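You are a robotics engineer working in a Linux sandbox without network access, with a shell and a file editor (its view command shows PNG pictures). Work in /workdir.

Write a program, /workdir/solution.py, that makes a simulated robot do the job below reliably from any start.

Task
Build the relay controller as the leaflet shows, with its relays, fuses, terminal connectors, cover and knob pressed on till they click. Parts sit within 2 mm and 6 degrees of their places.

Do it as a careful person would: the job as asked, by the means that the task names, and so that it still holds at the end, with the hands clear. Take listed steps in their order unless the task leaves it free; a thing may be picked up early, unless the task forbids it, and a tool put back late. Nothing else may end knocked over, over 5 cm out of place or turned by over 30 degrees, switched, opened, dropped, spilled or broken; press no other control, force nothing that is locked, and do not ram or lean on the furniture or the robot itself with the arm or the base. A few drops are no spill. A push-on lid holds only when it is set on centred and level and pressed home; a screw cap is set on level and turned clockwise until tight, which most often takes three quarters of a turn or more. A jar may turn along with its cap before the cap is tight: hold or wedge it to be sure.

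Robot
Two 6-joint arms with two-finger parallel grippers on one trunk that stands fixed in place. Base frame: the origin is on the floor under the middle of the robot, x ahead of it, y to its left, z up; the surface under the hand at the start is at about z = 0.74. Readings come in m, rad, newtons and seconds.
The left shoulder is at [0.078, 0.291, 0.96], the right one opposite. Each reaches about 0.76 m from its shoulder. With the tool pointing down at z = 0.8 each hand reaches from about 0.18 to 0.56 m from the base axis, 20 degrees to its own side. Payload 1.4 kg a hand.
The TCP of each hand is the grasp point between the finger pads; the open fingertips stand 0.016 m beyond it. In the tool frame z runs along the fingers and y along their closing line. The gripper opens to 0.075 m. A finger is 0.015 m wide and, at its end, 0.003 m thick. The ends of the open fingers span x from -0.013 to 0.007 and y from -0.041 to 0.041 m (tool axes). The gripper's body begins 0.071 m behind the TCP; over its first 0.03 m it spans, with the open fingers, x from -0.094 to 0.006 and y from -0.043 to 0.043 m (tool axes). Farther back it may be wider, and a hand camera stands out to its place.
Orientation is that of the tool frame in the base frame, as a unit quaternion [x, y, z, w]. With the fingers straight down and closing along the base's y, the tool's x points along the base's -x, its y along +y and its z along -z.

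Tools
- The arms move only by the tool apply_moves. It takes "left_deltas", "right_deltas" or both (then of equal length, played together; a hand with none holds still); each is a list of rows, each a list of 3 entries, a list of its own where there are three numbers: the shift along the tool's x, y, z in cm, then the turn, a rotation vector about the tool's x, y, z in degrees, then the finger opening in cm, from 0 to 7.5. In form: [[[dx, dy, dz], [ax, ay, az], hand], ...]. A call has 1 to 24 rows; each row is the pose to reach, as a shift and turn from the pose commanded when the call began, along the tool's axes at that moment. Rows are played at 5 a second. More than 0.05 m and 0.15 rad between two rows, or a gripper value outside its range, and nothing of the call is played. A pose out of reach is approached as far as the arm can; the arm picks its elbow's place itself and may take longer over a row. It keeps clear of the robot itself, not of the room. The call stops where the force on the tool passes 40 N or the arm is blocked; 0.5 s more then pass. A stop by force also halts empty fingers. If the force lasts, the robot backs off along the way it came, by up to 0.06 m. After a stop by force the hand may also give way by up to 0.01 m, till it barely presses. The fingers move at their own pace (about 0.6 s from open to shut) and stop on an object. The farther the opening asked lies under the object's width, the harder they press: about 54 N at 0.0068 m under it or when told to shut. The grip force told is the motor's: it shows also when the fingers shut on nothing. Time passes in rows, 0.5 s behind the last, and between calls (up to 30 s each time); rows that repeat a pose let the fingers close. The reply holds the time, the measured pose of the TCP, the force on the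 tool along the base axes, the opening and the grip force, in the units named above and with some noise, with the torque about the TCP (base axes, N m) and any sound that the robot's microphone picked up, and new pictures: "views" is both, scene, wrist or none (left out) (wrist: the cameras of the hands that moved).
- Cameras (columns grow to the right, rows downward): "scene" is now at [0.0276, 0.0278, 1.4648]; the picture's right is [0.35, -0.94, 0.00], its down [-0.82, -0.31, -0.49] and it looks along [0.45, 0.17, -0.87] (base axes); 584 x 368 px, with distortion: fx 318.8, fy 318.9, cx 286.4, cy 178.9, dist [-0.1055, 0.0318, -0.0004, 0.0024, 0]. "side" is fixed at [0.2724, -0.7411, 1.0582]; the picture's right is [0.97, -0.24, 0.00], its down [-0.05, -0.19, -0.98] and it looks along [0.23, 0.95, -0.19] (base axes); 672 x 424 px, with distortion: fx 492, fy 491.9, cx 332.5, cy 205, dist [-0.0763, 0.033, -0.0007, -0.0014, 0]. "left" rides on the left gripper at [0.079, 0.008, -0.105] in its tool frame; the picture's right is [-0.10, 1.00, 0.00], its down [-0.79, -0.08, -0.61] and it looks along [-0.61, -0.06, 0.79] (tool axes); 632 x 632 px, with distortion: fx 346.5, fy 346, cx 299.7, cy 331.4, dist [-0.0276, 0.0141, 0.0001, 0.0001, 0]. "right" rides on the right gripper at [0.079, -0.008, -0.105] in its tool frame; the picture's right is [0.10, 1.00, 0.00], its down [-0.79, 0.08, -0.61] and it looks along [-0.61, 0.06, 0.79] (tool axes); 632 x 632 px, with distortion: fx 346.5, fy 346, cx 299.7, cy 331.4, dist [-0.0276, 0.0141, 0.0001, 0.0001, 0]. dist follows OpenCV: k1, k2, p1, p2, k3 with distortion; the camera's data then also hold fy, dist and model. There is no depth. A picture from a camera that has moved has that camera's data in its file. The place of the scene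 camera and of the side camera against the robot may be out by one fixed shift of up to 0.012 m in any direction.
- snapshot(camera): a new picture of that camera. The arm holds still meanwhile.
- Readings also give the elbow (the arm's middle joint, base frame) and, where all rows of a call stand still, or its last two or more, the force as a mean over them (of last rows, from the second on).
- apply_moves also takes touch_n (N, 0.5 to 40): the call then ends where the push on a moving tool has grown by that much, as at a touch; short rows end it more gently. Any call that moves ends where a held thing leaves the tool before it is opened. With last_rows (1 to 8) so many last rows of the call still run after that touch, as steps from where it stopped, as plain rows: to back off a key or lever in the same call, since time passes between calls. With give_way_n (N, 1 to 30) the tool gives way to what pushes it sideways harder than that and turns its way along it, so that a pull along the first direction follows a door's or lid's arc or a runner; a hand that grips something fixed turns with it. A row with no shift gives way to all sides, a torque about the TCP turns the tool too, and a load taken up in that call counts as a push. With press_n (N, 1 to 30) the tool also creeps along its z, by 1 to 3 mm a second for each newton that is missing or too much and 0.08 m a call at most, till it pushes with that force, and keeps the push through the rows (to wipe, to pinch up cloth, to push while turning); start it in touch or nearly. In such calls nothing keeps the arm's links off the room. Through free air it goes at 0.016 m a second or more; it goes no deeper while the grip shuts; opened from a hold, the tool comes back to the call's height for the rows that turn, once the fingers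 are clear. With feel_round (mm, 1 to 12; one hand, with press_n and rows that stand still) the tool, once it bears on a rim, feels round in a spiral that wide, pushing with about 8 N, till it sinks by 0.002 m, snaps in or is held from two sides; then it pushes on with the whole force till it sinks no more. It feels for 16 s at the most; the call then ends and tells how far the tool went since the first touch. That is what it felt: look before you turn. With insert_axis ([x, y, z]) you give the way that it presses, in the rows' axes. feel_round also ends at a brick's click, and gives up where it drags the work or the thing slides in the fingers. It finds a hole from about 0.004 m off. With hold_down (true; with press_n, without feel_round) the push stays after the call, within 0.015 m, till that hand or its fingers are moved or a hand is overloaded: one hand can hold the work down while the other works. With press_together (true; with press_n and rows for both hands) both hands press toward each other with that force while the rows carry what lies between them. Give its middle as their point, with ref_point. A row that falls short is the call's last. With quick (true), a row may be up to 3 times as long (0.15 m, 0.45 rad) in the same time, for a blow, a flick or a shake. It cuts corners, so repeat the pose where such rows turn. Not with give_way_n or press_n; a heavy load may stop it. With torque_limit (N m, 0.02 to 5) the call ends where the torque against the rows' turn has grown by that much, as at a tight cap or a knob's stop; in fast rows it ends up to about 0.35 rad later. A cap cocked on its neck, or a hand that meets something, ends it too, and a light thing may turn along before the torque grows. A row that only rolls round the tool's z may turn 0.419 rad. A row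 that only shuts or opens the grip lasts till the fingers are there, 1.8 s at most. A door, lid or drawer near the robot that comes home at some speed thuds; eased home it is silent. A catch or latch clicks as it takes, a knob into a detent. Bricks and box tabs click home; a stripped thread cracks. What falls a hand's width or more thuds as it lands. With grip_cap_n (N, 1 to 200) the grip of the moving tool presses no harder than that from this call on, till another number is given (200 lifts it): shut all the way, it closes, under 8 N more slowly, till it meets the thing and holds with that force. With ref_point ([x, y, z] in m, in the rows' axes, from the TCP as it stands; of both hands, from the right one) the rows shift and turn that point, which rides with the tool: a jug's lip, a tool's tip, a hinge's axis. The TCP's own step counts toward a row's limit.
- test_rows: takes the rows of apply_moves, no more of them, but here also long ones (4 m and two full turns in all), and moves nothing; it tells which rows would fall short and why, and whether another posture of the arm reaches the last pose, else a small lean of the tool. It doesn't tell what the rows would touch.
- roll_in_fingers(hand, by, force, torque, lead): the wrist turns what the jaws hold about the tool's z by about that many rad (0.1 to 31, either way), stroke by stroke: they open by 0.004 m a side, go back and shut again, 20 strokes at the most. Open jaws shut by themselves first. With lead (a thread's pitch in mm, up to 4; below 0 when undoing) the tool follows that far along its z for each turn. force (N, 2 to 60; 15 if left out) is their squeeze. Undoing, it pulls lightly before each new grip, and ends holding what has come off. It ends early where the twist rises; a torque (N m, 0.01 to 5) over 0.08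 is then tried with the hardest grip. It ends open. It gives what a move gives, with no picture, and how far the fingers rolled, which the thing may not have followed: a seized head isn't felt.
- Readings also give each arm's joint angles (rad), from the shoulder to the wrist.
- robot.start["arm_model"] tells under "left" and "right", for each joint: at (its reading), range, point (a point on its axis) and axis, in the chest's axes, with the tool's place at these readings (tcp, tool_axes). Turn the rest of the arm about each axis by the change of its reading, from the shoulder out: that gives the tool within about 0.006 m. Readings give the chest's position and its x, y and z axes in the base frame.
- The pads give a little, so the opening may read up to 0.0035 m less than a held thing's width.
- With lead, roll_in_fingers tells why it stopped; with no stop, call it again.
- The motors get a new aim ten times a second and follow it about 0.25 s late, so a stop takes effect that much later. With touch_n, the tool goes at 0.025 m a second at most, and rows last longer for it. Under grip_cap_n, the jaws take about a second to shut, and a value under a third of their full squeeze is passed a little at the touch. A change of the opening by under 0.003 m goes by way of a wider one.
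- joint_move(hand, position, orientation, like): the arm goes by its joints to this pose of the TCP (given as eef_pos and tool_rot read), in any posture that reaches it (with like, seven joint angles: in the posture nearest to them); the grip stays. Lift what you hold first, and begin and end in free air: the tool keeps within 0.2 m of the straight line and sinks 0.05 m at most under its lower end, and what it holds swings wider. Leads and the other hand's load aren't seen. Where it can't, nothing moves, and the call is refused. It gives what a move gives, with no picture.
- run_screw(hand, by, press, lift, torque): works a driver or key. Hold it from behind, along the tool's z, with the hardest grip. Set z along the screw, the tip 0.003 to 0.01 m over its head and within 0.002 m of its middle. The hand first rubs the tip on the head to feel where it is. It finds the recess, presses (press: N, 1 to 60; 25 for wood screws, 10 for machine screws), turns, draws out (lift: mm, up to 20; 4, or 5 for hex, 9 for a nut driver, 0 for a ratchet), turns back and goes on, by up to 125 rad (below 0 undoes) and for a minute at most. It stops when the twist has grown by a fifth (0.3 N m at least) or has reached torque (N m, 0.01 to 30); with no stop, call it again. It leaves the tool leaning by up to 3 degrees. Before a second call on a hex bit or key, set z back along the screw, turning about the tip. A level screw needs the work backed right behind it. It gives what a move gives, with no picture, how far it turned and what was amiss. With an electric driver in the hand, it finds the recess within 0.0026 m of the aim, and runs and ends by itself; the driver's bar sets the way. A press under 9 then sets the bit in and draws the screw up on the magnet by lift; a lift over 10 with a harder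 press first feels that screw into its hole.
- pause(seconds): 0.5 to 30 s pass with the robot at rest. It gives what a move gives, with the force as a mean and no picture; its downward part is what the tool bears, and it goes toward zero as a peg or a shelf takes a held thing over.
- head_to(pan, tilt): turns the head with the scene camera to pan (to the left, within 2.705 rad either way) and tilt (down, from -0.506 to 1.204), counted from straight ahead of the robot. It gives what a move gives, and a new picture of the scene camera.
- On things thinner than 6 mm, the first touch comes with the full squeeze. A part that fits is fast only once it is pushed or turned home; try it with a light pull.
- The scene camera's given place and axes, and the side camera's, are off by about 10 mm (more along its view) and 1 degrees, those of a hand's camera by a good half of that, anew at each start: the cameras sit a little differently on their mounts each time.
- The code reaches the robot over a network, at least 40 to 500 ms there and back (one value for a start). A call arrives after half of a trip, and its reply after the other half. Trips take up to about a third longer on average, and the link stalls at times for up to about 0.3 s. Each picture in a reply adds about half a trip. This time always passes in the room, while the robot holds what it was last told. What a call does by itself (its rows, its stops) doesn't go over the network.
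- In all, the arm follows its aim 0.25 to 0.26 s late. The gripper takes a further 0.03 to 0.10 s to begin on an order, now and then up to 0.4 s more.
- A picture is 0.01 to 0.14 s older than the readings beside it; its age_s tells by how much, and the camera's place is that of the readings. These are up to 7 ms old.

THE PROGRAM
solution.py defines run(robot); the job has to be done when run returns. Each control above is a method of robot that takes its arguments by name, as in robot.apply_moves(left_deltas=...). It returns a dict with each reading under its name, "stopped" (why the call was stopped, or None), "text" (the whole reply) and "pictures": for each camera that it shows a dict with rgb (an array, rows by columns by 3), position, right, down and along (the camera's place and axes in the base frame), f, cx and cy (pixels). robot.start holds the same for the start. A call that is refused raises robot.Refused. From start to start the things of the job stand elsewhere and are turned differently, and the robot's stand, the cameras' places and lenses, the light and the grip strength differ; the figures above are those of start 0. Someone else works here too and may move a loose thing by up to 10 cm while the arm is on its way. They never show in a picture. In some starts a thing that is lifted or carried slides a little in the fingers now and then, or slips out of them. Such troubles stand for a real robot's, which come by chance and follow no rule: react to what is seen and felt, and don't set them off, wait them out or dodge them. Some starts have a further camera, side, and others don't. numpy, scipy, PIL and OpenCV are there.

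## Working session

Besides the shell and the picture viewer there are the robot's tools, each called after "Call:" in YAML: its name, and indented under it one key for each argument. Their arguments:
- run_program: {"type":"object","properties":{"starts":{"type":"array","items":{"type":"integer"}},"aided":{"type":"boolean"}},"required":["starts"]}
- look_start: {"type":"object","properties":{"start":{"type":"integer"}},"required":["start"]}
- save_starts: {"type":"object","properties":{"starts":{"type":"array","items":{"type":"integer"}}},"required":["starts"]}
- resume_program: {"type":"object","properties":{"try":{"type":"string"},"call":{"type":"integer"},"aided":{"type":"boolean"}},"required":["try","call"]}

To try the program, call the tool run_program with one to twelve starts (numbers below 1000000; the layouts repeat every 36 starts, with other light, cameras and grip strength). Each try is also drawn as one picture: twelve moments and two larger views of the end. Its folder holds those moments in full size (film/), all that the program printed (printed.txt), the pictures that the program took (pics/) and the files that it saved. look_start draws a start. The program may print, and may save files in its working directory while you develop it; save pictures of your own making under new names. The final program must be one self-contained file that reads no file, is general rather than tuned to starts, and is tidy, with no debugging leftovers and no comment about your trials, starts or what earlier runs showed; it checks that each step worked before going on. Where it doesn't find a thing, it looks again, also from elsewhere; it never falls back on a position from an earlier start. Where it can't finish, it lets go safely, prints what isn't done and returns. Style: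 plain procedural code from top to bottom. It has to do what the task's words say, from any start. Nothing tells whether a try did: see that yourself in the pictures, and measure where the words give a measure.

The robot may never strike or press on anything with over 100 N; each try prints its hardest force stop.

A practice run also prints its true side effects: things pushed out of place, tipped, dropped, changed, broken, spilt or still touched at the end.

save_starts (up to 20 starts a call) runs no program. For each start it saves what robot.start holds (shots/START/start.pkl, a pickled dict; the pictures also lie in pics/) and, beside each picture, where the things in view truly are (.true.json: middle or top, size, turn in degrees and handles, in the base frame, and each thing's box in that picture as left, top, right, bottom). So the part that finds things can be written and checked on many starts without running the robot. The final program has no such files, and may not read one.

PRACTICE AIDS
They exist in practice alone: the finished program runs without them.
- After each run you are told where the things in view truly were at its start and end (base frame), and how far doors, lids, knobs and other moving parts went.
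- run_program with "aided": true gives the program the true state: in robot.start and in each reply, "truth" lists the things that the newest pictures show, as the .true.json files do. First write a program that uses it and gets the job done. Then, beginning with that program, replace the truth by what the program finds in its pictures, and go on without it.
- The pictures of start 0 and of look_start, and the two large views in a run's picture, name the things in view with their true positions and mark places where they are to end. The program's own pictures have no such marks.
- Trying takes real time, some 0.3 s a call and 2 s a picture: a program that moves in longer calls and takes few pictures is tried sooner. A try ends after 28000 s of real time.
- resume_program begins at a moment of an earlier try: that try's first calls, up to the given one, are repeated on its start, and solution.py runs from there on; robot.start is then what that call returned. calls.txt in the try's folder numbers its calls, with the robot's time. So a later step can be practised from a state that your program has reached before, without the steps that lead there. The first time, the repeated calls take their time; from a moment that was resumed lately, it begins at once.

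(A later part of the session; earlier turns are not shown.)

```bash
cd /workdir && cat src/c_vision.py src/f_parts.py
```

```text
# ---------------------------------------------------------------- pictures

def tint(rgb):
    """Colours as red-green, yellow-blue and a lightly weighted brightness."""
    r, g, b = np.moveaxis(np.log(np.maximum(rgb, 0) + 25.0), -1, 0)
    return np.stack([r - g, (r + g) / 2 - b, 0.15 * (r + g + b)], -1).astype(np.float32)


def lit(paint, normal):
    """A paint's colour on a face: upright faces are darker and lack the sheen of those that look up."""
    upward = np.maximum(np.asarray(normal)[..., 2:], -0.2)
    return np.maximum(np.array(paint) - 22 * (1 - upward), 5) * (0.56 + 0.44 * upward)


def likeness(tints, expected, width):
    return np.exp(-0.5 * (((tints - expected) / width) ** 2).sum(-1))


def table_likeness(tints):
    return likeness(tints, tint(TABLE), np.float32([0.06, 0.09, 0.4]))


def balanced(rgb):
    """The picture with its colours scaled so that the table has its usual brown; burnt-out parts stay white."""
    rgb = rgb.astype(np.float32)
    pixels = rgb[::4, ::4].reshape(-1, 3) + 1
    warm, yellow = np.log(pixels[:, 0] / pixels[:, 1]), np.log(pixels[:, 1] / pixels[:, 2])
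    brown = (warm > 0.08) & (warm < 0.36) & (yellow > 0.02) & (yellow < 0.42) & (pixels[:, 0] > 40)
    image = rgb * (TABLE / np.median(pixels[brown], 0)).astype(np.float32) if brown.sum() > 200 else rgb
    burnt = np.clip((rgb.min(-1, keepdims=True) - 215) / 25, 0, 1)
    return image + burnt * (image.max(-1, keepdims=True) - image)


def camera_pose(picture):
    axes = np.array([picture["right"], picture["down"], picture["along"]]).T
    return frame(Rotation.from_matrix(axes).as_matrix(), np.array(picture["position"]) * 1000)


def view_of(picture, pose):
    image = balanced(picture["rgb"])
    tints = tint(image)
    return dict(image=image, tint=tints, labels=sort_colours(tints), pose=pose, size=np.array(image.shape[1::-1]), dist=picture["dist"],
                focal=np.array([picture["f"], picture["fy"]]), centre=np.array([picture["cx"], picture["cy"]]))


def lens(view, points):
    """The pixels of points given in the camera's frame."""
    depth = np.maximum(points[..., 2], 1e-3)
    x, y = np.clip(points[..., 0] / depth, -2, 2), np.clip(points[..., 1] / depth, -2, 2)
    k1, k2, p1, p2, k3 = view["dist"]
    r = x * x + y * y
    gain = 1 + r * (k1 + r * (k2 + r * k3))
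    bent = np.stack([x * gain + 2 * p1 * x * y + p2 * (r + 2 * x * x),
                     y * gain + 2 * p2 * x * y + p1 * (r + 2 * y * y)], -1)
    return bent * view["focal"] + view["centre"]


def project(view, points):
    return lens(view, carry(inv(view["pose"]), points))


def rays(view, pixels):
    """The directions through pixels, in the camera's frame and one unit deep."""
    directions = np.zeros(np.shape(pixels)[:-1] + (3,)) + UP
    for _ in range(6):
        directions[..., :2] += (pixels - lens(view, directions)) / view["focal"]
    return directions


def ground(view, pixels, z):
    """Where the rays through pixels come down to a height."""
    eye, directions = view["pose"][:3, 3], rays(view, pixels) @ view["pose"][:3, :3].T
    return eye + directions * (z - eye[2]) / np.minimum(directions[..., 2:], -1e-3)


def within(view, pixels, border=0):
    return ((pixels >= border) & (pixels <= view["size"] - 1 - border)).all(-1)


def sample(image, pixels):
    count, shape = int(np.prod(pixels.shape[:-1])), pixels.shape[:-1] + image.shape[2:]
    flat = np.zeros((count + 1024 - count % 1024, 2), np.float32)
    flat[:count] = pixels.reshape(-1, 2)
    values = cv2.remap(image, flat.reshape(-1, 1024, 2), None, cv2.INTER_LINEAR, borderMode=cv2.BORDER_REPLICATE)
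    return values.reshape((-1,) + image.shape[2:])[:count].reshape(shape)


def render(eye, bodies, directions):
    """Depth, paint, normal and index of the first of the (shape, pose) bodies that each ray meets."""
    count = len(directions)
    depth, colour, normal, owner = np.full(count, 1e6), np.tile(TABLE, (count, 1)), np.tile(UP, (count, 1)), np.full(count, -1)
    for index, (shape, pose) in enumerate(bodies):
        T = inv(eye) @ pose
        for (corners, paint, _), planes in zip(shape["solids"], shape["faces"]):
            corners = carry(T, corners)
            if corners[:, 2].max() < 1:
                continue
            near = np.arange(count)
            if corners[:, 2].min() > 1:
                flat = corners[:, :2] / corners[:, 2:]
                low, high = flat.min(0), flat.max(0)
                near = np.nonzero((directions[:, 0] > low[0]) & (directions[:, 0] < high[0])
                                  & (directions[:, 1] > low[1]) & (directions[:, 1] < high[1]))[0]
            if not len(near):
                continue
            normals = planes[:, :3] @ T[:3, :3].T
            facing = directions[near] @ normals.T
            crossing = (normals @ T[:3, 3] - planes[:, 3]) / (facing + 1e-12)
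            entries = np.where(facing < 0, crossing, -1e9)
            entry = entries.max(1)
            hit = (entry < np.where(facing < 0, 1e9, crossing).min(1)) & (entry > 0) & (entry < depth[near])
            near, face = near[hit], entries[hit].argmax(1)
            depth[near], colour[near], owner[near] = entry[hit], paint, index
            normal[near] = normals[face] @ eye[:3, :3].T
    return depth, colour, normal, owner


def expected_edges(view, shape, pose, others, creases=True):
    """The edge points of a body that should show: index, pixel, normal and the colour step across."""
    T = inv(view["pose"]) @ pose
    points = carry(T, shape["points"])
    pixels = lens(view, points)
    index = np.nonzero((points[:, 2] > 20) & within(view, pixels, 6))[0]
    points, pixels = points[index], pixels[index]
    along = lens(view, points + 0.1 * shape["directions"][index] @ T[:3, :3].T) - pixels
    crosswise = norm(along, axis=1) * 10 * points[:, 2] / view["focal"][0] > 0.3
    normals = unit(along)[:, ::-1] * (-1, 1)
    probes = np.vstack([points / points[:, 2:], rays(view, pixels + 0.8 * normals), rays(view, pixels - 0.8 * normals)])
    depth, paint, facing, owner = (np.array(np.split(part, 3))
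                                  for part in render(view["pose"], [(shape, pose)] + list(others), probes))
    steps = lit(paint[1], facing[1]) - lit(paint[2], facing[2])
    shown = crosswise & (depth[0] > points[:, 2] - 0.15) & (owner[1:] == 0).any(0) & (norm(steps, axis=1) > 12)
    shown &= creases | (norm(paint[1] - paint[2], axis=1) > 12)
    return index[shown], pixels[shown], normals[shown], steps[shown]


def telling(steps):
    """The direction in colour along which to seek each step; small changes of brightness may be shadow."""
    bright = steps.mean(1, keepdims=True)
    return unit(steps - 0.6 * bright - 0.35 * np.clip(bright, -40, 40))


def find_edges(view, pixels, normals, steps, reach):
    """The nearby place of each expected edge in the picture, and how far it is to be trusted."""
    offsets = np.arange(-reach - 1, reach + 1.01, 0.5)
    lines = pixels[:, None] + offsets[None, :, None] * normals[:, None]
    sideways = (normals[:, ::-1] * (1, -1))[:, None]
    profile = sum(sample(view["image"], lines + k * sideways) for k in (-1.2, 0, 1.2)) / 3
    hue = telling(steps)
    slope = np.einsum("nsc,nc->ns", profile[:, 3:] - profile[:, :-3], hue)
    offsets = (offsets[3:] + offsets[:-3]) / 2
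    wanted = 0.45 * (steps * hue).sum(1)
    peak = np.pad((slope[:, 1:-1] >= slope[:, 2:]) & (slope[:, 1:-1] > slope[:, :-2]), ((0, 0), (1, 1)))
    merit = peak * np.minimum(slope, wanted[:, None] + 0.2 * slope) * np.exp(-0.5 * (offsets / (0.8 * reach)) ** 2)
    i, j = np.arange(len(pixels)), merit.argmax(1).clip(1, len(offsets) - 2)
    before, top, after = slope[i, j - 1], slope[i, j], slope[i, j + 1]
    offset = offsets[j] + 0.5 * np.clip(0.5 * (before - after) / np.minimum(before - 2 * top + after, -1e-6), -1, 1)
    trust = (peak[i, j] & (top > np.maximum(2.5, 0.2 * wanted))) * np.minimum(top / 15, 1)
    return pixels + offset[:, None] * normals, trust


def slack(pose, normal, slide, spin, lift, tilt):
    """How firmly a body is expected to keep to a plane, as an information matrix in its own axes."""
    across = np.outer(pose[:3, :3].T @ normal, pose[:3, :3].T @ normal)
    along, zero = np.eye(3) - across, np.zeros((3, 3))
    return np.block([[along / slide ** 2 + across / lift ** 2, zero], [zero, across / spin ** 2 + along / tilt ** 2]])


def image_slopes(view, T, points, directions):
    """How far body points move along picture directions as the body shifts and turns in its own axes."""
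    seen = carry(T, points)
    pull = np.c_[directions, -(directions * seen[:, :2]).sum(1) / seen[:, 2]] @ T[:3, :3] * view["focal"][0] / seen[:, 2:]
    return np.c_[pull, np.radians(np.cross(points, pull))]


def fit(view, shape, pose, firmness, others=(), reaches=(4, 2.5, 2), expected=None):
    """Moves a body till its edges lie on those in the picture; share tells how many of them do."""
    expected, to_camera = pose if expected is None else expected, inv(view["pose"])
    for reach in reaches:
        index, pixels, normals, steps = expected_edges(view, shape, pose, others, reach < 3.5)
        if len(index) < 8:
            return dict(pose=pose, share=0.0, found=0, missed=0, weight=np.zeros((6, 6)))
        found, trust = find_edges(view, pixels, normals, steps, reach)
        for scale in np.geomspace(reach, max(0.5, reach / 5), 5):
            misses = ((found - lens(view, carry(to_camera @ pose, shape["points"][index]))) * normals).sum(1)
            slopes = image_slopes(view, to_camera @ pose, shape["points"][index], normals)
            weighted = slopes.T * trust / (1 + (misses / scale) ** 2) ** 2
            weight = weighted @ slopes
            pose = pose @ twist(np.linalg.solve(weight + firmness, weighted @ misses - firmness @ untwist(inv(expected) @ pose)))
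    good = (trust > 0) & (np.abs(misses) < 1)
    shares = eigh((slopes.T * good) @ slopes + firmness / 2, slopes.T @ slopes + firmness, eigvals_only=True)
    return dict(pose=pose, share=(good.mean() + shares[0]) / 2, found=good.sum(), missed=(~good).sum(), weight=weight)


def blend(view, shape, pose, firmness, others=(), blurs=(7, 3.5)):
    """Moves a body till its blurred colours lie on those in the picture: coarse, but from far off."""
    expected, to_camera = pose, inv(view["pose"])
    for blur in blurs:
        corners = project(view, carry(pose, shape["corners"]))
        low, high = np.maximum(corners.min(0) - 3 * blur, 0), np.minimum(corners.max(0) + 3 * blur, view["size"] - 1)
        if (high - low).min() < 4 * blur:
            break
        grid = np.stack(np.meshgrid(*(np.arange(a, b, blur / 1.3) for a, b in zip(low, high))), -1)
        directions = rays(view, grid.reshape(-1, 2))
        depth, paint, normal, owner = render(view["pose"], [(shape, pose)] + list(others), directions)
        wanted, cover, depth, hidden = (cv2.GaussianBlur(layer.astype(np.float32).reshape(grid.shape[:2] + (-1,)), (0, 0), 1.3).reshape(len(owner), -1)
                                        for layer in (tint(lit(paint, normal)), owner == 0, depth * (owner == 0), owner > 0))
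        used = (cover[:, 0] > 0.02) & (hidden[:, 0] < 0.05)
        points = carry(inv(to_camera @ pose), (directions * depth)[used] / cover[used])
        image = cv2.GaussianBlur(view["tint"], (0, 0), blur)
        gradients = [cv2.Sobel(image, -1, *order, scale=1 / 8) for order in ((1, 0), (0, 1))]
        for _ in range(7 * used.any()):
            pixels = lens(view, carry(to_camera @ pose, points))
            misses = (wanted[used] - sample(image, pixels)) * (1, 1, 0.5)
            trust = np.repeat(150 * within(view, pixels) / (1 + (misses ** 2).sum(1) / 0.04), 3)
            steep = np.stack([sample(gradient, pixels) * (1, 1, 0.5) for gradient in gradients], -1)
            slopes = image_slopes(view, to_camera @ pose, np.repeat(points, 3, axis=0), steep.reshape(-1, 2))
            weighted = slopes.T * trust
            pose = pose @ twist(np.linalg.solve(weighted @ slopes + firmness,
                                                weighted @ misses.ravel() - firmness @ untwist(inv(expected) @ pose)))
    return pose


def best_distinct(scores, pixels, apart, keep):
    """Indices of the best scoring poses whose points differ in the picture."""
    chosen, scores = [], scores.copy()
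    for _ in range(keep):
        chosen.append(scores.argmax())
        scores[np.abs(pixels - pixels[chosen[-1]]).max((1, 2)) < apart] = -np.inf
    return chosen


def by_edges(view, shape, pose, trials, others=(), keep=3):
    """The trial poses, all near a pose, under which the body's edges meet the strongest contrast."""
    index, _, normals, steps = expected_edges(view, shape, pose, others)
    if len(index) < 8:
        return [pose]
    some = np.unique(np.linspace(0, len(index) - 1, 160).astype(int))
    normals, steps = normals[some], steps[some]
    pixels = lens(view, carry(inv(view["pose"]) @ trials, shape["points"][index[some]]))
    image = cv2.GaussianBlur(view["image"], (0, 0), 1.2)
    hue = telling(steps)
    contrast = ((sample(image, pixels + 3 * normals) - sample(image, pixels - 3 * normals)) * hue).sum(-1)
    scores = np.clip(contrast / np.maximum((steps * hue).sum(1), 20), -0.3, 0.7).mean(1)
    return trials[best_distinct(scores, pixels, 6, keep)]


def top_colours(shape):
    """Points on and around a body as it looks from above, their tints, and which are table."""
    low, high = shape["low"] - 12, shape["high"] + 12
    step = np.sqrt(np.prod((high - low)[:2]) / 500)
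    spots = lattice(np.arange(low[0] + step / 2, high[0], step), np.arange(low[1] + step / 2, high[1], step))
    eye = shift(0, 0, 5000) @ DOWN
    directions = np.c_[spots * (-1, 1) / 5000, np.ones(len(spots))]
    depth, colour, _, owner = render(eye, [(shape, np.eye(4))], directions)
    return carry(eye, directions * np.where(owner < 0, 5000 - shape["low"][2], depth)[:, None]), tint(colour), owner < 0


def by_colours(view, shape, trials, keep=3, blur=1.5):
    """The trial poses under which an upright body's colours agree best with the picture."""
    points, tints, on_table = top_colours(shape)
    image, scores = cv2.GaussianBlur(np.dstack([view["tint"], table_likeness(view["tint"])]), (0, 0), blur), []
    for batch in np.array_split(trials, 1 + len(trials) // 2000):
        pixels = lens(view, carry(inv(view["pose"]) @ batch, points))
        seen = sample(image, pixels)
        merit = np.where(on_table, seen[..., 3] - 0.7, likeness(seen[..., :3], tints, np.float32(0.2)) + 0.2 - 1.5 * seen[..., 3])
        scores.append((merit * within(view, pixels)).mean(1))
    ends = carry(trials, [shape["low"], shape["high"]])
    return trials[best_distinct(np.concatenate(scores), ends, 10, keep)]


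# ---------------------------------------------------------------- finding small parts

PAINTS = {"relay": BLUE, "yellow fuse": YELLOW, "red fuse": RED, "green connector": GREEN,
          "orange connector": ORANGE, "grey connector": GREY, "knob": BLACK}
NEUTRAL = 5   # from this index on, the paints have no hue
RESTS = np.array([np.eye(4), turn(Y, 90), turn(Y, -90), turn(X, 90), turn(X, -90), turn(X, 180)])


def sort_colours(tints):
    """For each tint the index of the part in PAINTS that it may belong to, or -1 for the table."""
    samples = [(index, tint(colour)) for index, paint in enumerate(np.array(list(PAINTS.values())))
               for colour in (0.6 * lit(paint, 0 * UP), 1.1 * lit(paint, 0 * UP), 0.8 * paint, 1.25 * paint - 20, paint + 45)]
    samples += [(-1, tint(TABLE * gain)) for gain in (0.3, 0.45, 0.7, 1.1)]
    labels, centres = map(np.array, zip(*samples))
    return labels[((centres ** 2).sum(1) - 2 * tints @ centres.T).argmin(-1)]


def resting(shape, attitude, middle, floor):
    """The pose of a part in some attitude, with its main solid's middle over a point and its foot on a floor."""
    x, y, _ = middle - carry(attitude, [shape["solids"][0][0].mean(0)])[0]
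    return shift(x, y, floor - carry(attitude, shape["corners"])[:, 2].min()) @ attitude


def middle_of(thing):
    return carry(thing["pose"], [thing["shape"]["solids"][0][0].mean(0)])[0]


def outline(view, solids, pose, origin, size):
    """The picture of solids as a mask, within a window."""
    mask = np.zeros(tuple(size[::-1]), np.uint8)
    for corners, _, _ in solids:
        pixels = (project(view, carry(pose, corners)) - origin) * 8
        cv2.fillConvexPoly(mask, cv2.convexHull(pixels.astype(np.int32)), 1, shift=3)
    return mask


def agreement(view, shape, pose, others, pixels):
    """How well the colours at some pixels agree with a body, each of whose faces may be lit in its own way."""
    _, paint, normal, owner = render(view["pose"], [(shape, pose)] + list(others), rays(view, pixels))
    seen, wanted, main = sample(view["tint"], pixels), tint(lit(paint, normal)), (paint == shape["solids"][0][1]).all(1)
    merit = np.where(owner < 0, table_likeness(seen), likeness(seen, wanted, 0.3) * (1 - table_likeness(seen)))
    faces = np.where(owner == 0, np.round(normal @ pose[:3, :3]) @ (1, 3, 9), np.nan)
    for face in np.unique(faces[main & (owner == 0)]):
        on = faces == face
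        lighting = np.clip(np.median((seen - wanted)[on & main], 0), -0.45, 0.45)
        close = likeness(seen[on], wanted[on] + np.where(main[on, None], 1, (0, 0, 1)) * lighting,
                         np.where(main[on, None], (0.17, 0.17, 0.08), (0.4, 0.4, 0.15)))
        merit[on] = close * (1 - table_likeness(seen[on]))
    return merit.mean()


def identify(view, kind, pixel, floor, others):
    """The ways in which a part may lie near a pixel, the likeliest first."""
    shape, own = SHAPES[kind], list(PAINTS).index(kind)
    painted = [solid for solid in shape["solids"] if solid[1] == PAINTS[kind]]
    spot = ground(view, pixel, floor + 12)
    half = int(26 * view["focal"][0] / norm(spot - view["pose"][:3, 3])) + 3
    size, origin = np.array([2 * half + 1] * 2), np.round(pixel).astype(int) - half
    labels = view["labels"]
    evidence = np.select([labels == own, labels < 0, labels >= NEUTRAL], [1, -1, 0.8 if own >= NEUTRAL else 0.15], -0.1)
    evidence = cv2.getRectSubPix(evidence.astype(np.float32), (3 * half + 1 | 1,) * 2, tuple(map(float, origin + half)))
    guesses = []
    for rest in RESTS:
        for quarter in range(0, 360, 360 if kind == "knob" and abs(rest[2, 2]) > 0.5 else 90):
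            tried = []
            for yaw in range(quarter, quarter + 90, 15):
                pose = resting(shape, turn(Z, yaw) @ rest, spot, floor)
                scores = cv2.matchTemplate(evidence, outline(view, painted, pose, origin, size).astype(np.float32), cv2.TM_CCORR)
                moved = np.array(cv2.minMaxLoc(scores)[3]) - (len(scores) - 1) / 2
                tried.append((scores.max(), shift(*(ground(view, pixel + moved, floor + 12) - spot)) @ pose))
            guesses.append(max(tried, key=lambda guess: guess[0]))
    pixels, best = origin + lattice(*[np.arange(0, 2 * half, half / 22)] * 2), max(score for score, _ in guesses)
    results = []
    for score, pose in guesses:
        if score >= 0.7 * best or pose[2, 2] > 0.5:
            result = fit(view, shape, pose, slack(pose, UP, 8, 12, 2.5, 2), others, (5, 3, 2))
            result["merit"] = (result["share"] + 0.15 * pose[2, 2]
                               + 12 * agreement(view, shape, result["pose"], others, pixels))
            results.append(result)
    return sorted(results, key=lambda result: -result["merit"])
```

```bash
cd /workdir && cat src/g_room.py src/h_plan.py src/i_unit.py src/j_world.py
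```

```text
# ---------------------------------------------------------------- room for the hand

MAP_SIZE, MAP_CENTRE = (1100, 1700), np.array([100, 800])
MARGINS, MARGIN_COSTS = np.array([0, 1, 3, 6, 10]), np.array([np.inf, 20, 6, 2, 0])
GRIPPER_BODY = [((-96, -80), (-46, 46), (-70, -51)), ((-96, 9), (-66, 66), (-103, -69)),
                ((-84, -4), (-40, 40), (-206, -103)), ((9, 76), (-16, 16), (-135, -108)),
                ((76, 101), (-26, 26), (-130, -101))]


def stamp(heights, points, value):
    cv2.fillConvexPoly(heights, cv2.convexHull(np.round((points[:, :2] + MAP_CENTRE)[:, ::-1] * 8).astype(np.int32)), value, shift=3)


def relief(*without):
    """How high things stand over the table, a pixel to the mm, grown by each of the margins."""
    heights = np.zeros(MAP_SIZE, np.uint8)
    solids = [carry(thing["pose"], solid[0]) for thing in things if not any(thing is other for other in without)
              for solid in thing["shape"]["solids"]]
    for corners in sorted(solids, key=lambda corners: corners[:, 2].max()):
        stamp(heights, corners, int(np.clip(corners[:, 2].max() - TABLE_Z + 0.5, 1, 245)))
    grown = [cv2.dilate(heights, cv2.getStructuringElement(cv2.MORPH_ELLIPSE, (2 * margin + 1,) * 2)) for margin in MARGINS[1:]]
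    return np.array([layer + (layer > 0) * np.uint8(margin // 2) for layer, margin in zip(grown, MARGINS[1:])])


def cells(points):
    spots = np.clip(points[..., :2] + np.float32(MAP_CENTRE + 0.5), 0, np.float32(MAP_SIZE) - 1).astype(np.int32)
    return spots[..., 0] * MAP_SIZE[1] + spots[..., 1]


def room(layers, poses, points):
    """For each pose, the index of the widest margin by which points that ride with it clear the table and all things."""
    grades = []
    for batch in np.array_split(poses.astype(np.float32), 1 + len(poses) // 300):
        spots = carry(batch, points)
        heights, places = spots[..., 2] - TABLE_Z, cells(spots)
        grades.append(sum((heights > layer.take(places)).all(1).astype(int) for layer in layers))
    return np.concatenate(grades)


@cache
def gripper_points(width):
    """Points on the outside of the gripper, holding something this wide and slightly opened."""
    points = []
    for side, slackness, z in lattice([-1, 1], [0, 4], np.r_[16, 13.8, np.arange(11, -16, -3), np.arange(-20, -43, -5.5)]):
        front, back, thick = (np.interp(-z, -FINGER_SECTIONS[:, 0], FINGER_SECTIONS[:, k]) for k in (1, 2, 3))
        inner = width / 2 + slackness
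        section = np.linspace((front, inner + thick), (back, inner), 3 + int((front - back) / 14))
        points += [(x, side * y, z) for x, y in [(front, inner), *section]]
    for box in GRIPPER_BODY:
        filled = lattice(*[np.linspace(low, high, 2 + int((high - low) / 20)) for low, high in box])
        points += list(filled[((filled == filled.min(0)) | (filled == filled.max(0))).sum(1) > (box[2][0] < -200)])
    return np.array(points, np.float32)


def footprint(shape, rest, border):
    """Points just over the table, under a thing in some attitude and for a border around it, in the thing's frame."""
    corners = carry(rest, shape["corners"])
    low, high = corners.min(0), corners.max(0)
    across = [np.linspace(a - border, b + border, 3 + int((b - a + 2 * border) / 13)) for a, b in zip(low[:2], high[:2])]
    return carry(inv(rest), lattice(*across, [low[2] + 0.5]))


def on_table(points, border):
    return (points[..., :2] @ link["table"][:, :2].T + link["table"][:, 2] < -border).all((-1, -2))


# ---------------------------------------------------------------- planning

BUILDER = "left"   # the hand that fits the parts; the other one only brings them within its reach
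MOVE_COST, FUSE_PITCH = 30, -43
LARGE = ("housing", "board", "cover", "tray")
HANDLES = {"housing": slab(0, 0, 40, 16.5, (4, 8.9), SHELL), "board": slab(0, 0, 25, 17.2, (0, 10.7), SOCKET)}
DEPTHS = {"housing": [4.4], "board": [8], "cover": [13], "relay": [9], "knob": [11], "fuse": [14], "connector": [11, 6.5]}
WORK_ZONE = shape_of([block((-100, 175), (-68, 68), (0, 1), TABLE)], 12)   # around the housing, with room for the tilted hand


def family(kind):
    return kind.split()[-1]


def rest_of(pose):
    """The one of the plain attitudes that a pose is nearest to."""
    return RESTS[(RESTS[:, 2, :3] @ pose[2, :3]).argmax()]


def grip_on(corners, attitude, depth, pitch, lean=0, along=0):
    """The tool's pose and opening for gripping across a solid, seen in an attitude in which the fingers close along y."""
    box = carry(attitude, corners)
    (x, y, _), (length, width, _) = (box.min(0) + box.max(0)) / 2, np.ptp(box, axis=0)
    share = np.clip(pitch / 43, -1, 1)
    x += along + share * (np.clip(length / 2 - 3.2, 0, 5) if pitch < 50 else 0) - 2 * (1 - abs(share))
    z = box[:, 2].max() - max(depth, 7 * bool(lean) + width / 2 * np.tan(np.radians(abs(lean)))) + 2.5 * abs(share)
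    return inv(attitude) @ shift(x, y, z) @ pointing(0, pitch, lean) @ shift(-1.3, 0, -16), round(width)


def grips_at_rest(kind, rest, makeshift):
    """Ways to grip a thing that lies in some attitude: tool pose in its frame, width, cost, and whether it will do for fitting."""
    upright, sort, shape, grips = bool(rest[2, 2] > 0.5), family(kind), SHAPES[kind], []
    for yaw in range(0, 360, 180 if kind in LARGE else 15):
        attitude, askew = turn(Z, yaw) @ rest, 0 if sort == "knob" and upright else abs((yaw + 45) % 90 - 45)
        endwise = abs(attitude[1, 2]) > 0.75
        corners = shape["corners"] if endwise or askew else HANDLES.get(kind, shape["solids"][0])[0]
        depths = DEPTHS[sort] if upright else [min(np.ptp(carry(rest, corners)[:, 2]) - 1, 12)]
        pitches = [0, 32, 45, 52] * makeshift if askew else [0, 10, 20, -12, 32, 45, 52, FUSE_PITCH][:4 if sort == "board" else 6 if kind in LARGE else 7 + upright]
        leans = [0, -14, 14, -22, 22] if sort == "cover" and makeshift else [0]
        for depth, pitch, lean, along in lattice(depths, pitches, leans, [0, -35, 35, -65, 65][:5 if sort == "cover" else 3 if kind in LARGE else 1]):
            grip, width = grip_on(corners, attitude, depth, pitch, lean, along)
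            fits = upright and not (lean or along or askew) and (width > 20 or sort not in ("relay", "fuse"))
            fits = fits and (abs(pitch) <= 20 if kind in LARGE else pitch in (0, FUSE_PITCH * (sort == "fuse")))
            grips.append((grip, width, 25 * endwise + 4 * (depth < depths[0]) + abs(lean) + askew + abs(along) / 3, fits))
    if sort == "housing" and makeshift:
        for x, yaw, pitch in lattice([-85, 85], [-90, 90], [0, 20, 32, 45]):
            grips.append((*grip_on(slab(x, 0, 5, 9, (0, 16), SHELL)[0], turn(Z, yaw), 11, pitch), 40, False))
    return grips


def efforts(hand, layers, poses, grips, widths):
    """How awkward it is for a hand to hold a thing at each pose in each grip, and the room that it has there."""
    tools = poses[:, None] @ grips
    cost, grades, spare = np.full(tools.shape[:2], np.inf), np.zeros(tools.shape[:2], int), np.zeros(tools.shape[:2])
    steep = tools[..., 2, 2] < -0.6
    spare[steep] = np.minimum(leeway(hand, tools[steep]), leeway(hand, shift(0, 0, 25) @ tools[steep]))
    for width in np.unique(widths):
        chosen = (spare > 0.5) & (widths == width)
        if chosen.any():
            grades[chosen] = room(layers, tools[chosen], gripper_points(width))
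            cost[chosen] = MARGIN_COSTS[grades[chosen]] + 60 / (spare[chosen] + 1) + slant(tools[chosen][:, :3, 2], -UP) / 6
    return cost, grades


def free_places(thing, layers, rests, wanted=lambda spots: True):
    """Poses at which a thing may be set down on the table in some attitudes, with room to grip it anew."""
    spots, shape = lattice(np.arange(235.0, 540, 12), np.arange(-230.0, 680, 12)), thing["shape"]
    free = cv2.distanceTransform((layers[0] == 0).astype(np.uint8), cv2.DIST_L2, 3).take(cells(spots))
    free = np.minimum(free, 90) * on_table(spots[:, None], 45) * wanted(spots)
    spots = spots[[k for k in best_distinct(free - norm(spots - (330, 120), axis=1) / 40, spots[:, None], 50, 26) if free[k] > 0]]
    poses = []
    for rest in rests:
        turned = np.array([resting(shape, turn(Z, yaw) @ rest, np.zeros(3), TABLE_Z) for yaw in range(0, 360, 30)])
        placed, foot = (shift(*spots.T, 0)[:, None] @ turned).reshape(-1, 4, 4), footprint(shape, rest, 6)
        poses.append(placed[(room(layers, placed, foot) == len(layers)) & on_table(carry(placed, foot), 10)])
    return np.concatenate(poses)


def plan(thing, goals, goal_costs, fitting):
    """The first move on the cheapest way, by way of free places, to bring a thing to one of the goal poses; or None."""
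    layers, rest, count = relief(thing), rest_of(thing["pose"]), len(goals)
    rests = [RESTS[0]] if rest[2, 2] > 0.5 else [RESTS[0], rest] if rest[2, 2] > -0.5 else RESTS[[0, 1, 5]]
    for staged, makeshift, enough in ((False, False, 2 * MOVE_COST), (True, False, 7 * MOVE_COST), (True, True, np.inf)):
        grips, widths, costs, fits = map(np.array, zip(*[grip for each in rests for grip in grips_at_rest(thing["kind"], each, makeshift)]))
        poses = np.concatenate([goals, [thing["pose"]]] + ([free_places(thing, layers, rests)] if staged else []))
        cost, grades = map(np.array, zip(*[efforts(hand, layers, poses, grips, widths) for hand in SIDE]))
        for tried in thing.get("tried", []):
            cost[:, count] += 15 * (np.abs(grips - tried).max((1, 2)) < 0.01)
        if fitting:
            cost[:, :count] += np.where(fits & (np.array(list(SIDE)) == BUILDER)[:, None, None], 0, np.inf)
        left_to_do = np.r_[goal_costs - np.min(goal_costs), np.full(len(poses) - count, np.inf)]
        for _ in range(4):
            onward = cost + left_to_do[:, None] + costs
            onward[:, count] = np.inf
            total = cost + onward.min(1, keepdims=True) + MOVE_COST
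            left_to_do[count:] = total.min((0, 2))[count:]
        if left_to_do[count] < enough:
            hand, grip = np.unravel_index(total[:, count].argmin(), (len(SIDE), len(grips)))
            target = onward[hand, :, grip].argmin()
            return dict(hand=list(SIDE)[hand], grip=grips[grip], width=widths[grip], target=poses[target], cost=left_to_do[count],
                        goal=target if target < count else None, margins=MARGINS[grades[hand, [count, target], grip]])
    return None


def distance_to_zone(sites, points):
    """How far the nearest of some points lies outside the work zone of a housing at each site."""
    local = carry(inv(sites), points)[..., :2]
    return norm(np.maximum(0, np.maximum(WORK_ZONE["low"][:2] - local, local - WORK_ZONE["high"][:2])), axis=-1).min(-1)


def outskirts(thing):
    return carry(thing["pose"], thing["shape"]["points"][::7])


def site_costs(housing, sites):
    """How ill each pose of the housing suits the work to be done on it, counting what would have to be cleared away."""
    out = sites[:, :2, 3] - shoulder(BUILDER)[:2]
    cost = ((norm(out, axis=1) - 375) / 18) ** 2 + (np.einsum("ni,ni->n", unit(out), sites[:, :2, 0]) / 0.17) ** 2
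    tools = np.concatenate([shift(np.array([20, 37]), 0, 27) @ pointing(180, FUSE_PITCH) @ shift(0, 0, -16)]
                           + [shift(x, y, 42) @ pointing(np.array([0, 180])) for x in (-60, 60) for y in (-41, 41)])
    cost += 150 / np.maximum(leeway(BUILDER, sites[:, None] @ tools).min(1), 1e-3)
    cost[~on_table(carry(sites, housing["shape"]["corners"]), 20)] = np.inf
    for thing in things:
        if thing is not housing:
            distance = distance_to_zone(sites, outskirts(thing))
            cost += np.where(distance > 0, 6 * np.exp(-distance / 15), {"tray": 1e4, "leaflet": 1e4, "board": 70, "cover": 60}.get(thing["kind"], 30))
    return cost


def best_sites(housing):
    """The poses for the housing that suit the work best, and their costs."""
    radius, bearing, yaw = lattice(np.arange(320, 461, 14), np.arange(-50, 51, 2.5), [-105, -90, -75, 75, 90, 105]).T
    sites = shift(*shoulder(BUILDER)[:2], TABLE_Z) @ turn(Z, bearing) @ shift(radius, 0, 0) @ turn(Z, yaw)
    cost = site_costs(housing, sites)
    chosen = best_distinct(-cost, carry(sites, [(-90, 0, 0), (90, 0, 0)]), 30, 8)
    return sites[chosen], cost[chosen]


# ---------------------------------------------------------------- the controller as the leaflet shows it

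def seat_at(x, y, z, *yaws):
    """The poses that a part may take in the housing, from its place on the board."""
    return shift(x, y, PCB_TOP + z) @ turn(Z, np.array(yaws or [0]))


PCB_TOP = 10.6
STEPS = [
    [("board", seat_at(0, 0, 0))],
    [("relay", seat_at(x, 0, 1)) for x in (-66, -45, -24, -3)],
    [("yellow fuse", seat_at(20, 0, 1, 0, 180)), ("red fuse", seat_at(37, 0, 1, 0, 180))],
    [("green connector", seat_at(x, -41, 0.7)) for x in (-46, 0, 46)],
    [("grey connector", seat_at(30, 41, 0.7, 180)), ("orange connector", seat_at(-46, 41, 0.7, 180))],
    [("cover", seat_at(0, 0, 5.4))],
    [("knob", seat_at(63, 0, 43, 0, 15))],
]


def joined(shape, part, pose):
    """A shape with a part's shape added to it."""
    return shape_of(shape["solids"] + [(carry(pose, corners), colour, edged) for corners, colour, edged in part["solids"]], 2.2)


# ---------------------------------------------------------------- keeping track of what is on the table

def known(kind):
    return [thing for thing in things if thing["kind"] == kind]


def forget(thing):
    things[:] = [other for other in things if other is not thing]


def bodies(chosen):
    return [(thing["shape"], thing["pose"]) for thing in chosen]


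def roughly(kind, spot):
    """A small part of which only the place is known."""
    _, width, height = np.sort(SHAPES[kind]["high"] - SHAPES[kind]["low"])
    return dict(kind=kind, shape=shape_of([drum(0, [np.hypot(width, height) / 2 + 2] * 2, (0, height), PAINTS[kind], 10)], 3),
                pose=shift(spot[0], spot[1], TABLE_Z), sure=False)


def covered(view, hiding, border):
    """The pixels behind some bodies, or within some pixels of them."""
    mask = np.zeros(tuple(view["size"][::-1]), np.uint8)
    for shape, pose in hiding:
        if carry(inv(view["pose"]) @ pose, shape["corners"])[:, 2].max() > 20:
            mask |= outline(view, shape["solids"], pose, np.zeros(2), view["size"])
    return cv2.dilate(mask, np.ones((2 * border + 1,) * 2, np.uint8)) > 0


def in_plain_sight(view, points, hidden):
    pixels = project(view, points)
    return within(view, pixels, 4) & (sample(hidden.astype(np.float32), pixels) < 0.5) & (carry(inv(view["pose"]), points)[..., 2] > 20)


def table_map(view):
    """Notes the table's outline; gives a grid of spots and how far each lies within something that stands on the table."""
    brown = cv2.morphologyEx((table_likeness(view["tint"]) > 0.2).astype(np.uint8), cv2.MORPH_OPEN, np.ones((3, 3)))
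    _, regions, stats, _ = cv2.connectedComponentsWithStats(brown)
    rows, columns = np.nonzero(regions == 1 + stats[1:, cv2.CC_STAT_AREA].argmax())
    link["table"] = ConvexHull(ground(view, np.c_[columns, rows][::5], TABLE_Z)[:, :2]).equations
    spots = np.stack(np.meshgrid(np.arange(100.0, 1000, 6), np.arange(-600.0, 900, 6), TABLE_Z + 8, indexing="ij"), -1)[:, :, 0]
    taken = on_table(spots[:, :, None], 8) & (sample(brown.astype(np.float32), project(view, spots)) < 0.5)
    return spots, 6 * cv2.distanceTransform(cv2.medianBlur(taken.astype(np.uint8), 5), cv2.DIST_L2, 3)


def find_large(view, kind):
    """Seeks a large thing all over the table."""
    spots, depth = table_map(view)
    others = covered(view, bodies(thing for thing in things if thing["kind"] in LARGE and thing["kind"] != kind), 0)
    half = min(SHAPES[kind]["high"][:2])
    chosen = (depth > 0.6 * half) & (depth < 1.3 * half + 20) & in_plain_sight(view, spots, others)
    x, y, _ = spots[::2, ::2][chosen[::2, ::2]].T
    if not len(x):
        return dict(share=0.0)
    trials = lying_flat(kind, x[:, None], y[:, None], np.arange(0, 180 if kind in ("tray", "housing") else 360, 12))
    return best_fit(view, (known(kind) or [dict(shape=SHAPES[kind])])[0]["shape"], trials.reshape(-1, 4, 4), True)


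def find_leaflet(view):
    """Marks the ground under and behind the standing leaflet as out of bounds."""
    spots, depth = table_map(view)
    core = (depth > 26) & in_plain_sight(view, spots, covered(view, bodies(thing for thing in things if thing["kind"] in LARGE), 8))
    count, regions, stats, _ = cv2.connectedComponentsWithStats(core.astype(np.uint8))
    if count > 1:
        region = (regions == 1 + stats[1:, cv2.CC_STAT_AREA].argmax()).astype(np.uint8)
        corners = cv2.convexHull(spots[cv2.dilate(region, np.ones((9, 9))) * depth > 0][:, :2].astype(np.float32))[:, 0]
        things[:] = [thing for thing in things if thing["kind"] != "leaflet"]
        solid = np.array([(x, y, z) for x, y in corners.astype(float) for z in (0, 240)]), WHITE, True
        things.append(dict(kind="leaflet", shape=shape_of([solid], 3), pose=shift(0, 0, TABLE_Z)))


def table_top(view):
    """The pixels that lie well within the table's outline."""
    pixels = np.stack(np.meshgrid(*(np.arange(1.5, size, 4) for size in view["size"])), -1)
    inside = on_table(ground(view, pixels, TABLE_Z)[:, :, None], 7)
    return cv2.resize(inside.astype(np.uint8), tuple(view["size"])) > 0


def blobs(view):
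    """Kind, pixel and place of each patch of colour that may be a loose small part."""
    border, labels = 9 if view["hand"] else 2, view["labels"]
    hidden = covered(view, view["screens"] + bodies(thing for thing in things if thing["kind"] not in (*PAINTS, "tray")), border)
    neutral = ((labels >= NEUTRAL) | (view["image"].max(-1) < 52)) & ~covered(view, bodies(known("tray")), border) & table_top(view)
    found = []
    for index, kind in enumerate(list(PAINTS)[:NEUTRAL] + [None]):
        mask = ((labels == index if kind else neutral) & ~hidden).astype(np.uint8)
        mask = cv2.morphologyEx(mask, cv2.MORPH_OPEN, np.ones((3 if view["hand"] else 1 + (kind is None),) * 2))
        count, regions, stats, centres = cv2.connectedComponentsWithStats(cv2.morphologyEx(mask, cv2.MORPH_CLOSE, np.ones((border + 1 | 1,) * 2)))
        spots = ground(view, centres[1:], TABLE_Z + 12)
        areas = stats[1:, cv2.CC_STAT_AREA] * (carry(inv(view["pose"]), spots)[:, 2] / view["focal"][0]) ** 2
        for k in np.nonzero((areas > (130 if kind else 180)) & (areas < 3500) & on_table(spots[:, None], -4 if kind else 8))[0]:
            region = regions == k + 1
            shade = kind or ("knob" if np.median(view["image"][region]) < 65 else "grey connector")
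            found.append(dict(kind=shade, pixel=centres[k + 1], spot=spots[k], area=areas[k]))
            neutral &= cv2.dilate(region.astype(np.uint8), np.ones((border + 3 | 1,) * 2)) == 0
    return [blob for blob in found if not any(other["area"] > 1.8 * blob["area"] and norm(other["spot"] - blob["spot"]) < (17 if view["hand"] else 26)
                                              for other in found)], hidden


def follow_large(view, thing):
    """Brings the pose of a large thing up to date, if enough of it is in the picture."""
    points, _, beside = top_colours(thing["shape"])
    points = carry(thing["pose"], points[~beside])
    shown = in_plain_sight(view, points, covered(view, view["screens"], 5))
    if shown.mean() < 0.25:
        return False
    bare = (sample(table_likeness(view["tint"]), project(view, points[shown])) > 0.3).mean()
    firmness = slack(thing["pose"], UP, 5, 3, 3, 1)
    result = fit(view, thing["shape"], thing["pose"], firmness, view["screens"], (8, 5, 3, 2) if view["hand"] else (3, 2))
    if result["share"] < 0.55 and (shown.mean() > 0.6 or bare > 0.2):
        result = sight(view, thing, 105 if bare > 0.2 else 21)
    if result["share"] >= 0.55:
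        thing["pose"] = levelled(thing["kind"], result["pose"])
    return result["share"] >= 0.55


def notice(view):
    """Brings what is known up to date with a picture; gives the things seen, small ones with their pixel."""
    seen = [thing for thing in things if thing["kind"] in LARGE and follow_large(view, thing)]
    found, hidden = blobs(view)
    unseen = [thing for thing in things if thing["kind"] in PAINTS]
    for blob in sorted(found, key=lambda blob: -blob["area"]):
        distances = [norm((middle_of(thing) - blob["spot"])[:2]) + 99 * (thing["kind"] != blob["kind"]) for thing in unseen]
        if min(distances, default=99) < 25:
            thing = unseen.pop(int(np.argmin(distances)))
            if not thing["sure"] or min(distances) > 12:
                thing.update(roughly(blob["kind"], blob["spot"]))
        else:
            thing = roughly(blob["kind"], blob["spot"])
            things.append(thing)
        thing["pixel"] = blob["pixel"]
        seen.append(thing)
    for thing in unseen:
        if in_plain_sight(view, middle_of(thing) + lattice([-7, 7], [-7, 7], [0]), hidden).all():
            forget(thing)
    return seen


def examine(view, thing):
    """Tells from a near picture just how a small part lies; true if it is such a part."""
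    near = [other for other in things if other is not thing and (other.get("sure") or other["kind"] in LARGE)
            and norm((outskirts(other) - middle_of(thing))[:, :2], axis=1).min() < 60]
    floor = TABLE_Z + relief(*(other for other in things if other["kind"] in PAINTS))[0].take(cells(middle_of(thing)))
    best = identify(view, thing["kind"], thing["pixel"], floor, view["screens"] + bodies(near))[0]
    if best["share"] > 0.4:
        rest = rest_of(best["pose"])
        thing.update(shape=SHAPES[thing["kind"]], pose=best["pose"])
        attitude = turn(Z, heading((best["pose"] @ inv(rest))[:2, 0])) @ rest
        thing.update(pose=resting(thing["shape"], attitude, middle_of(thing), floor), sure=True)
    return best["share"] > 0.4
```

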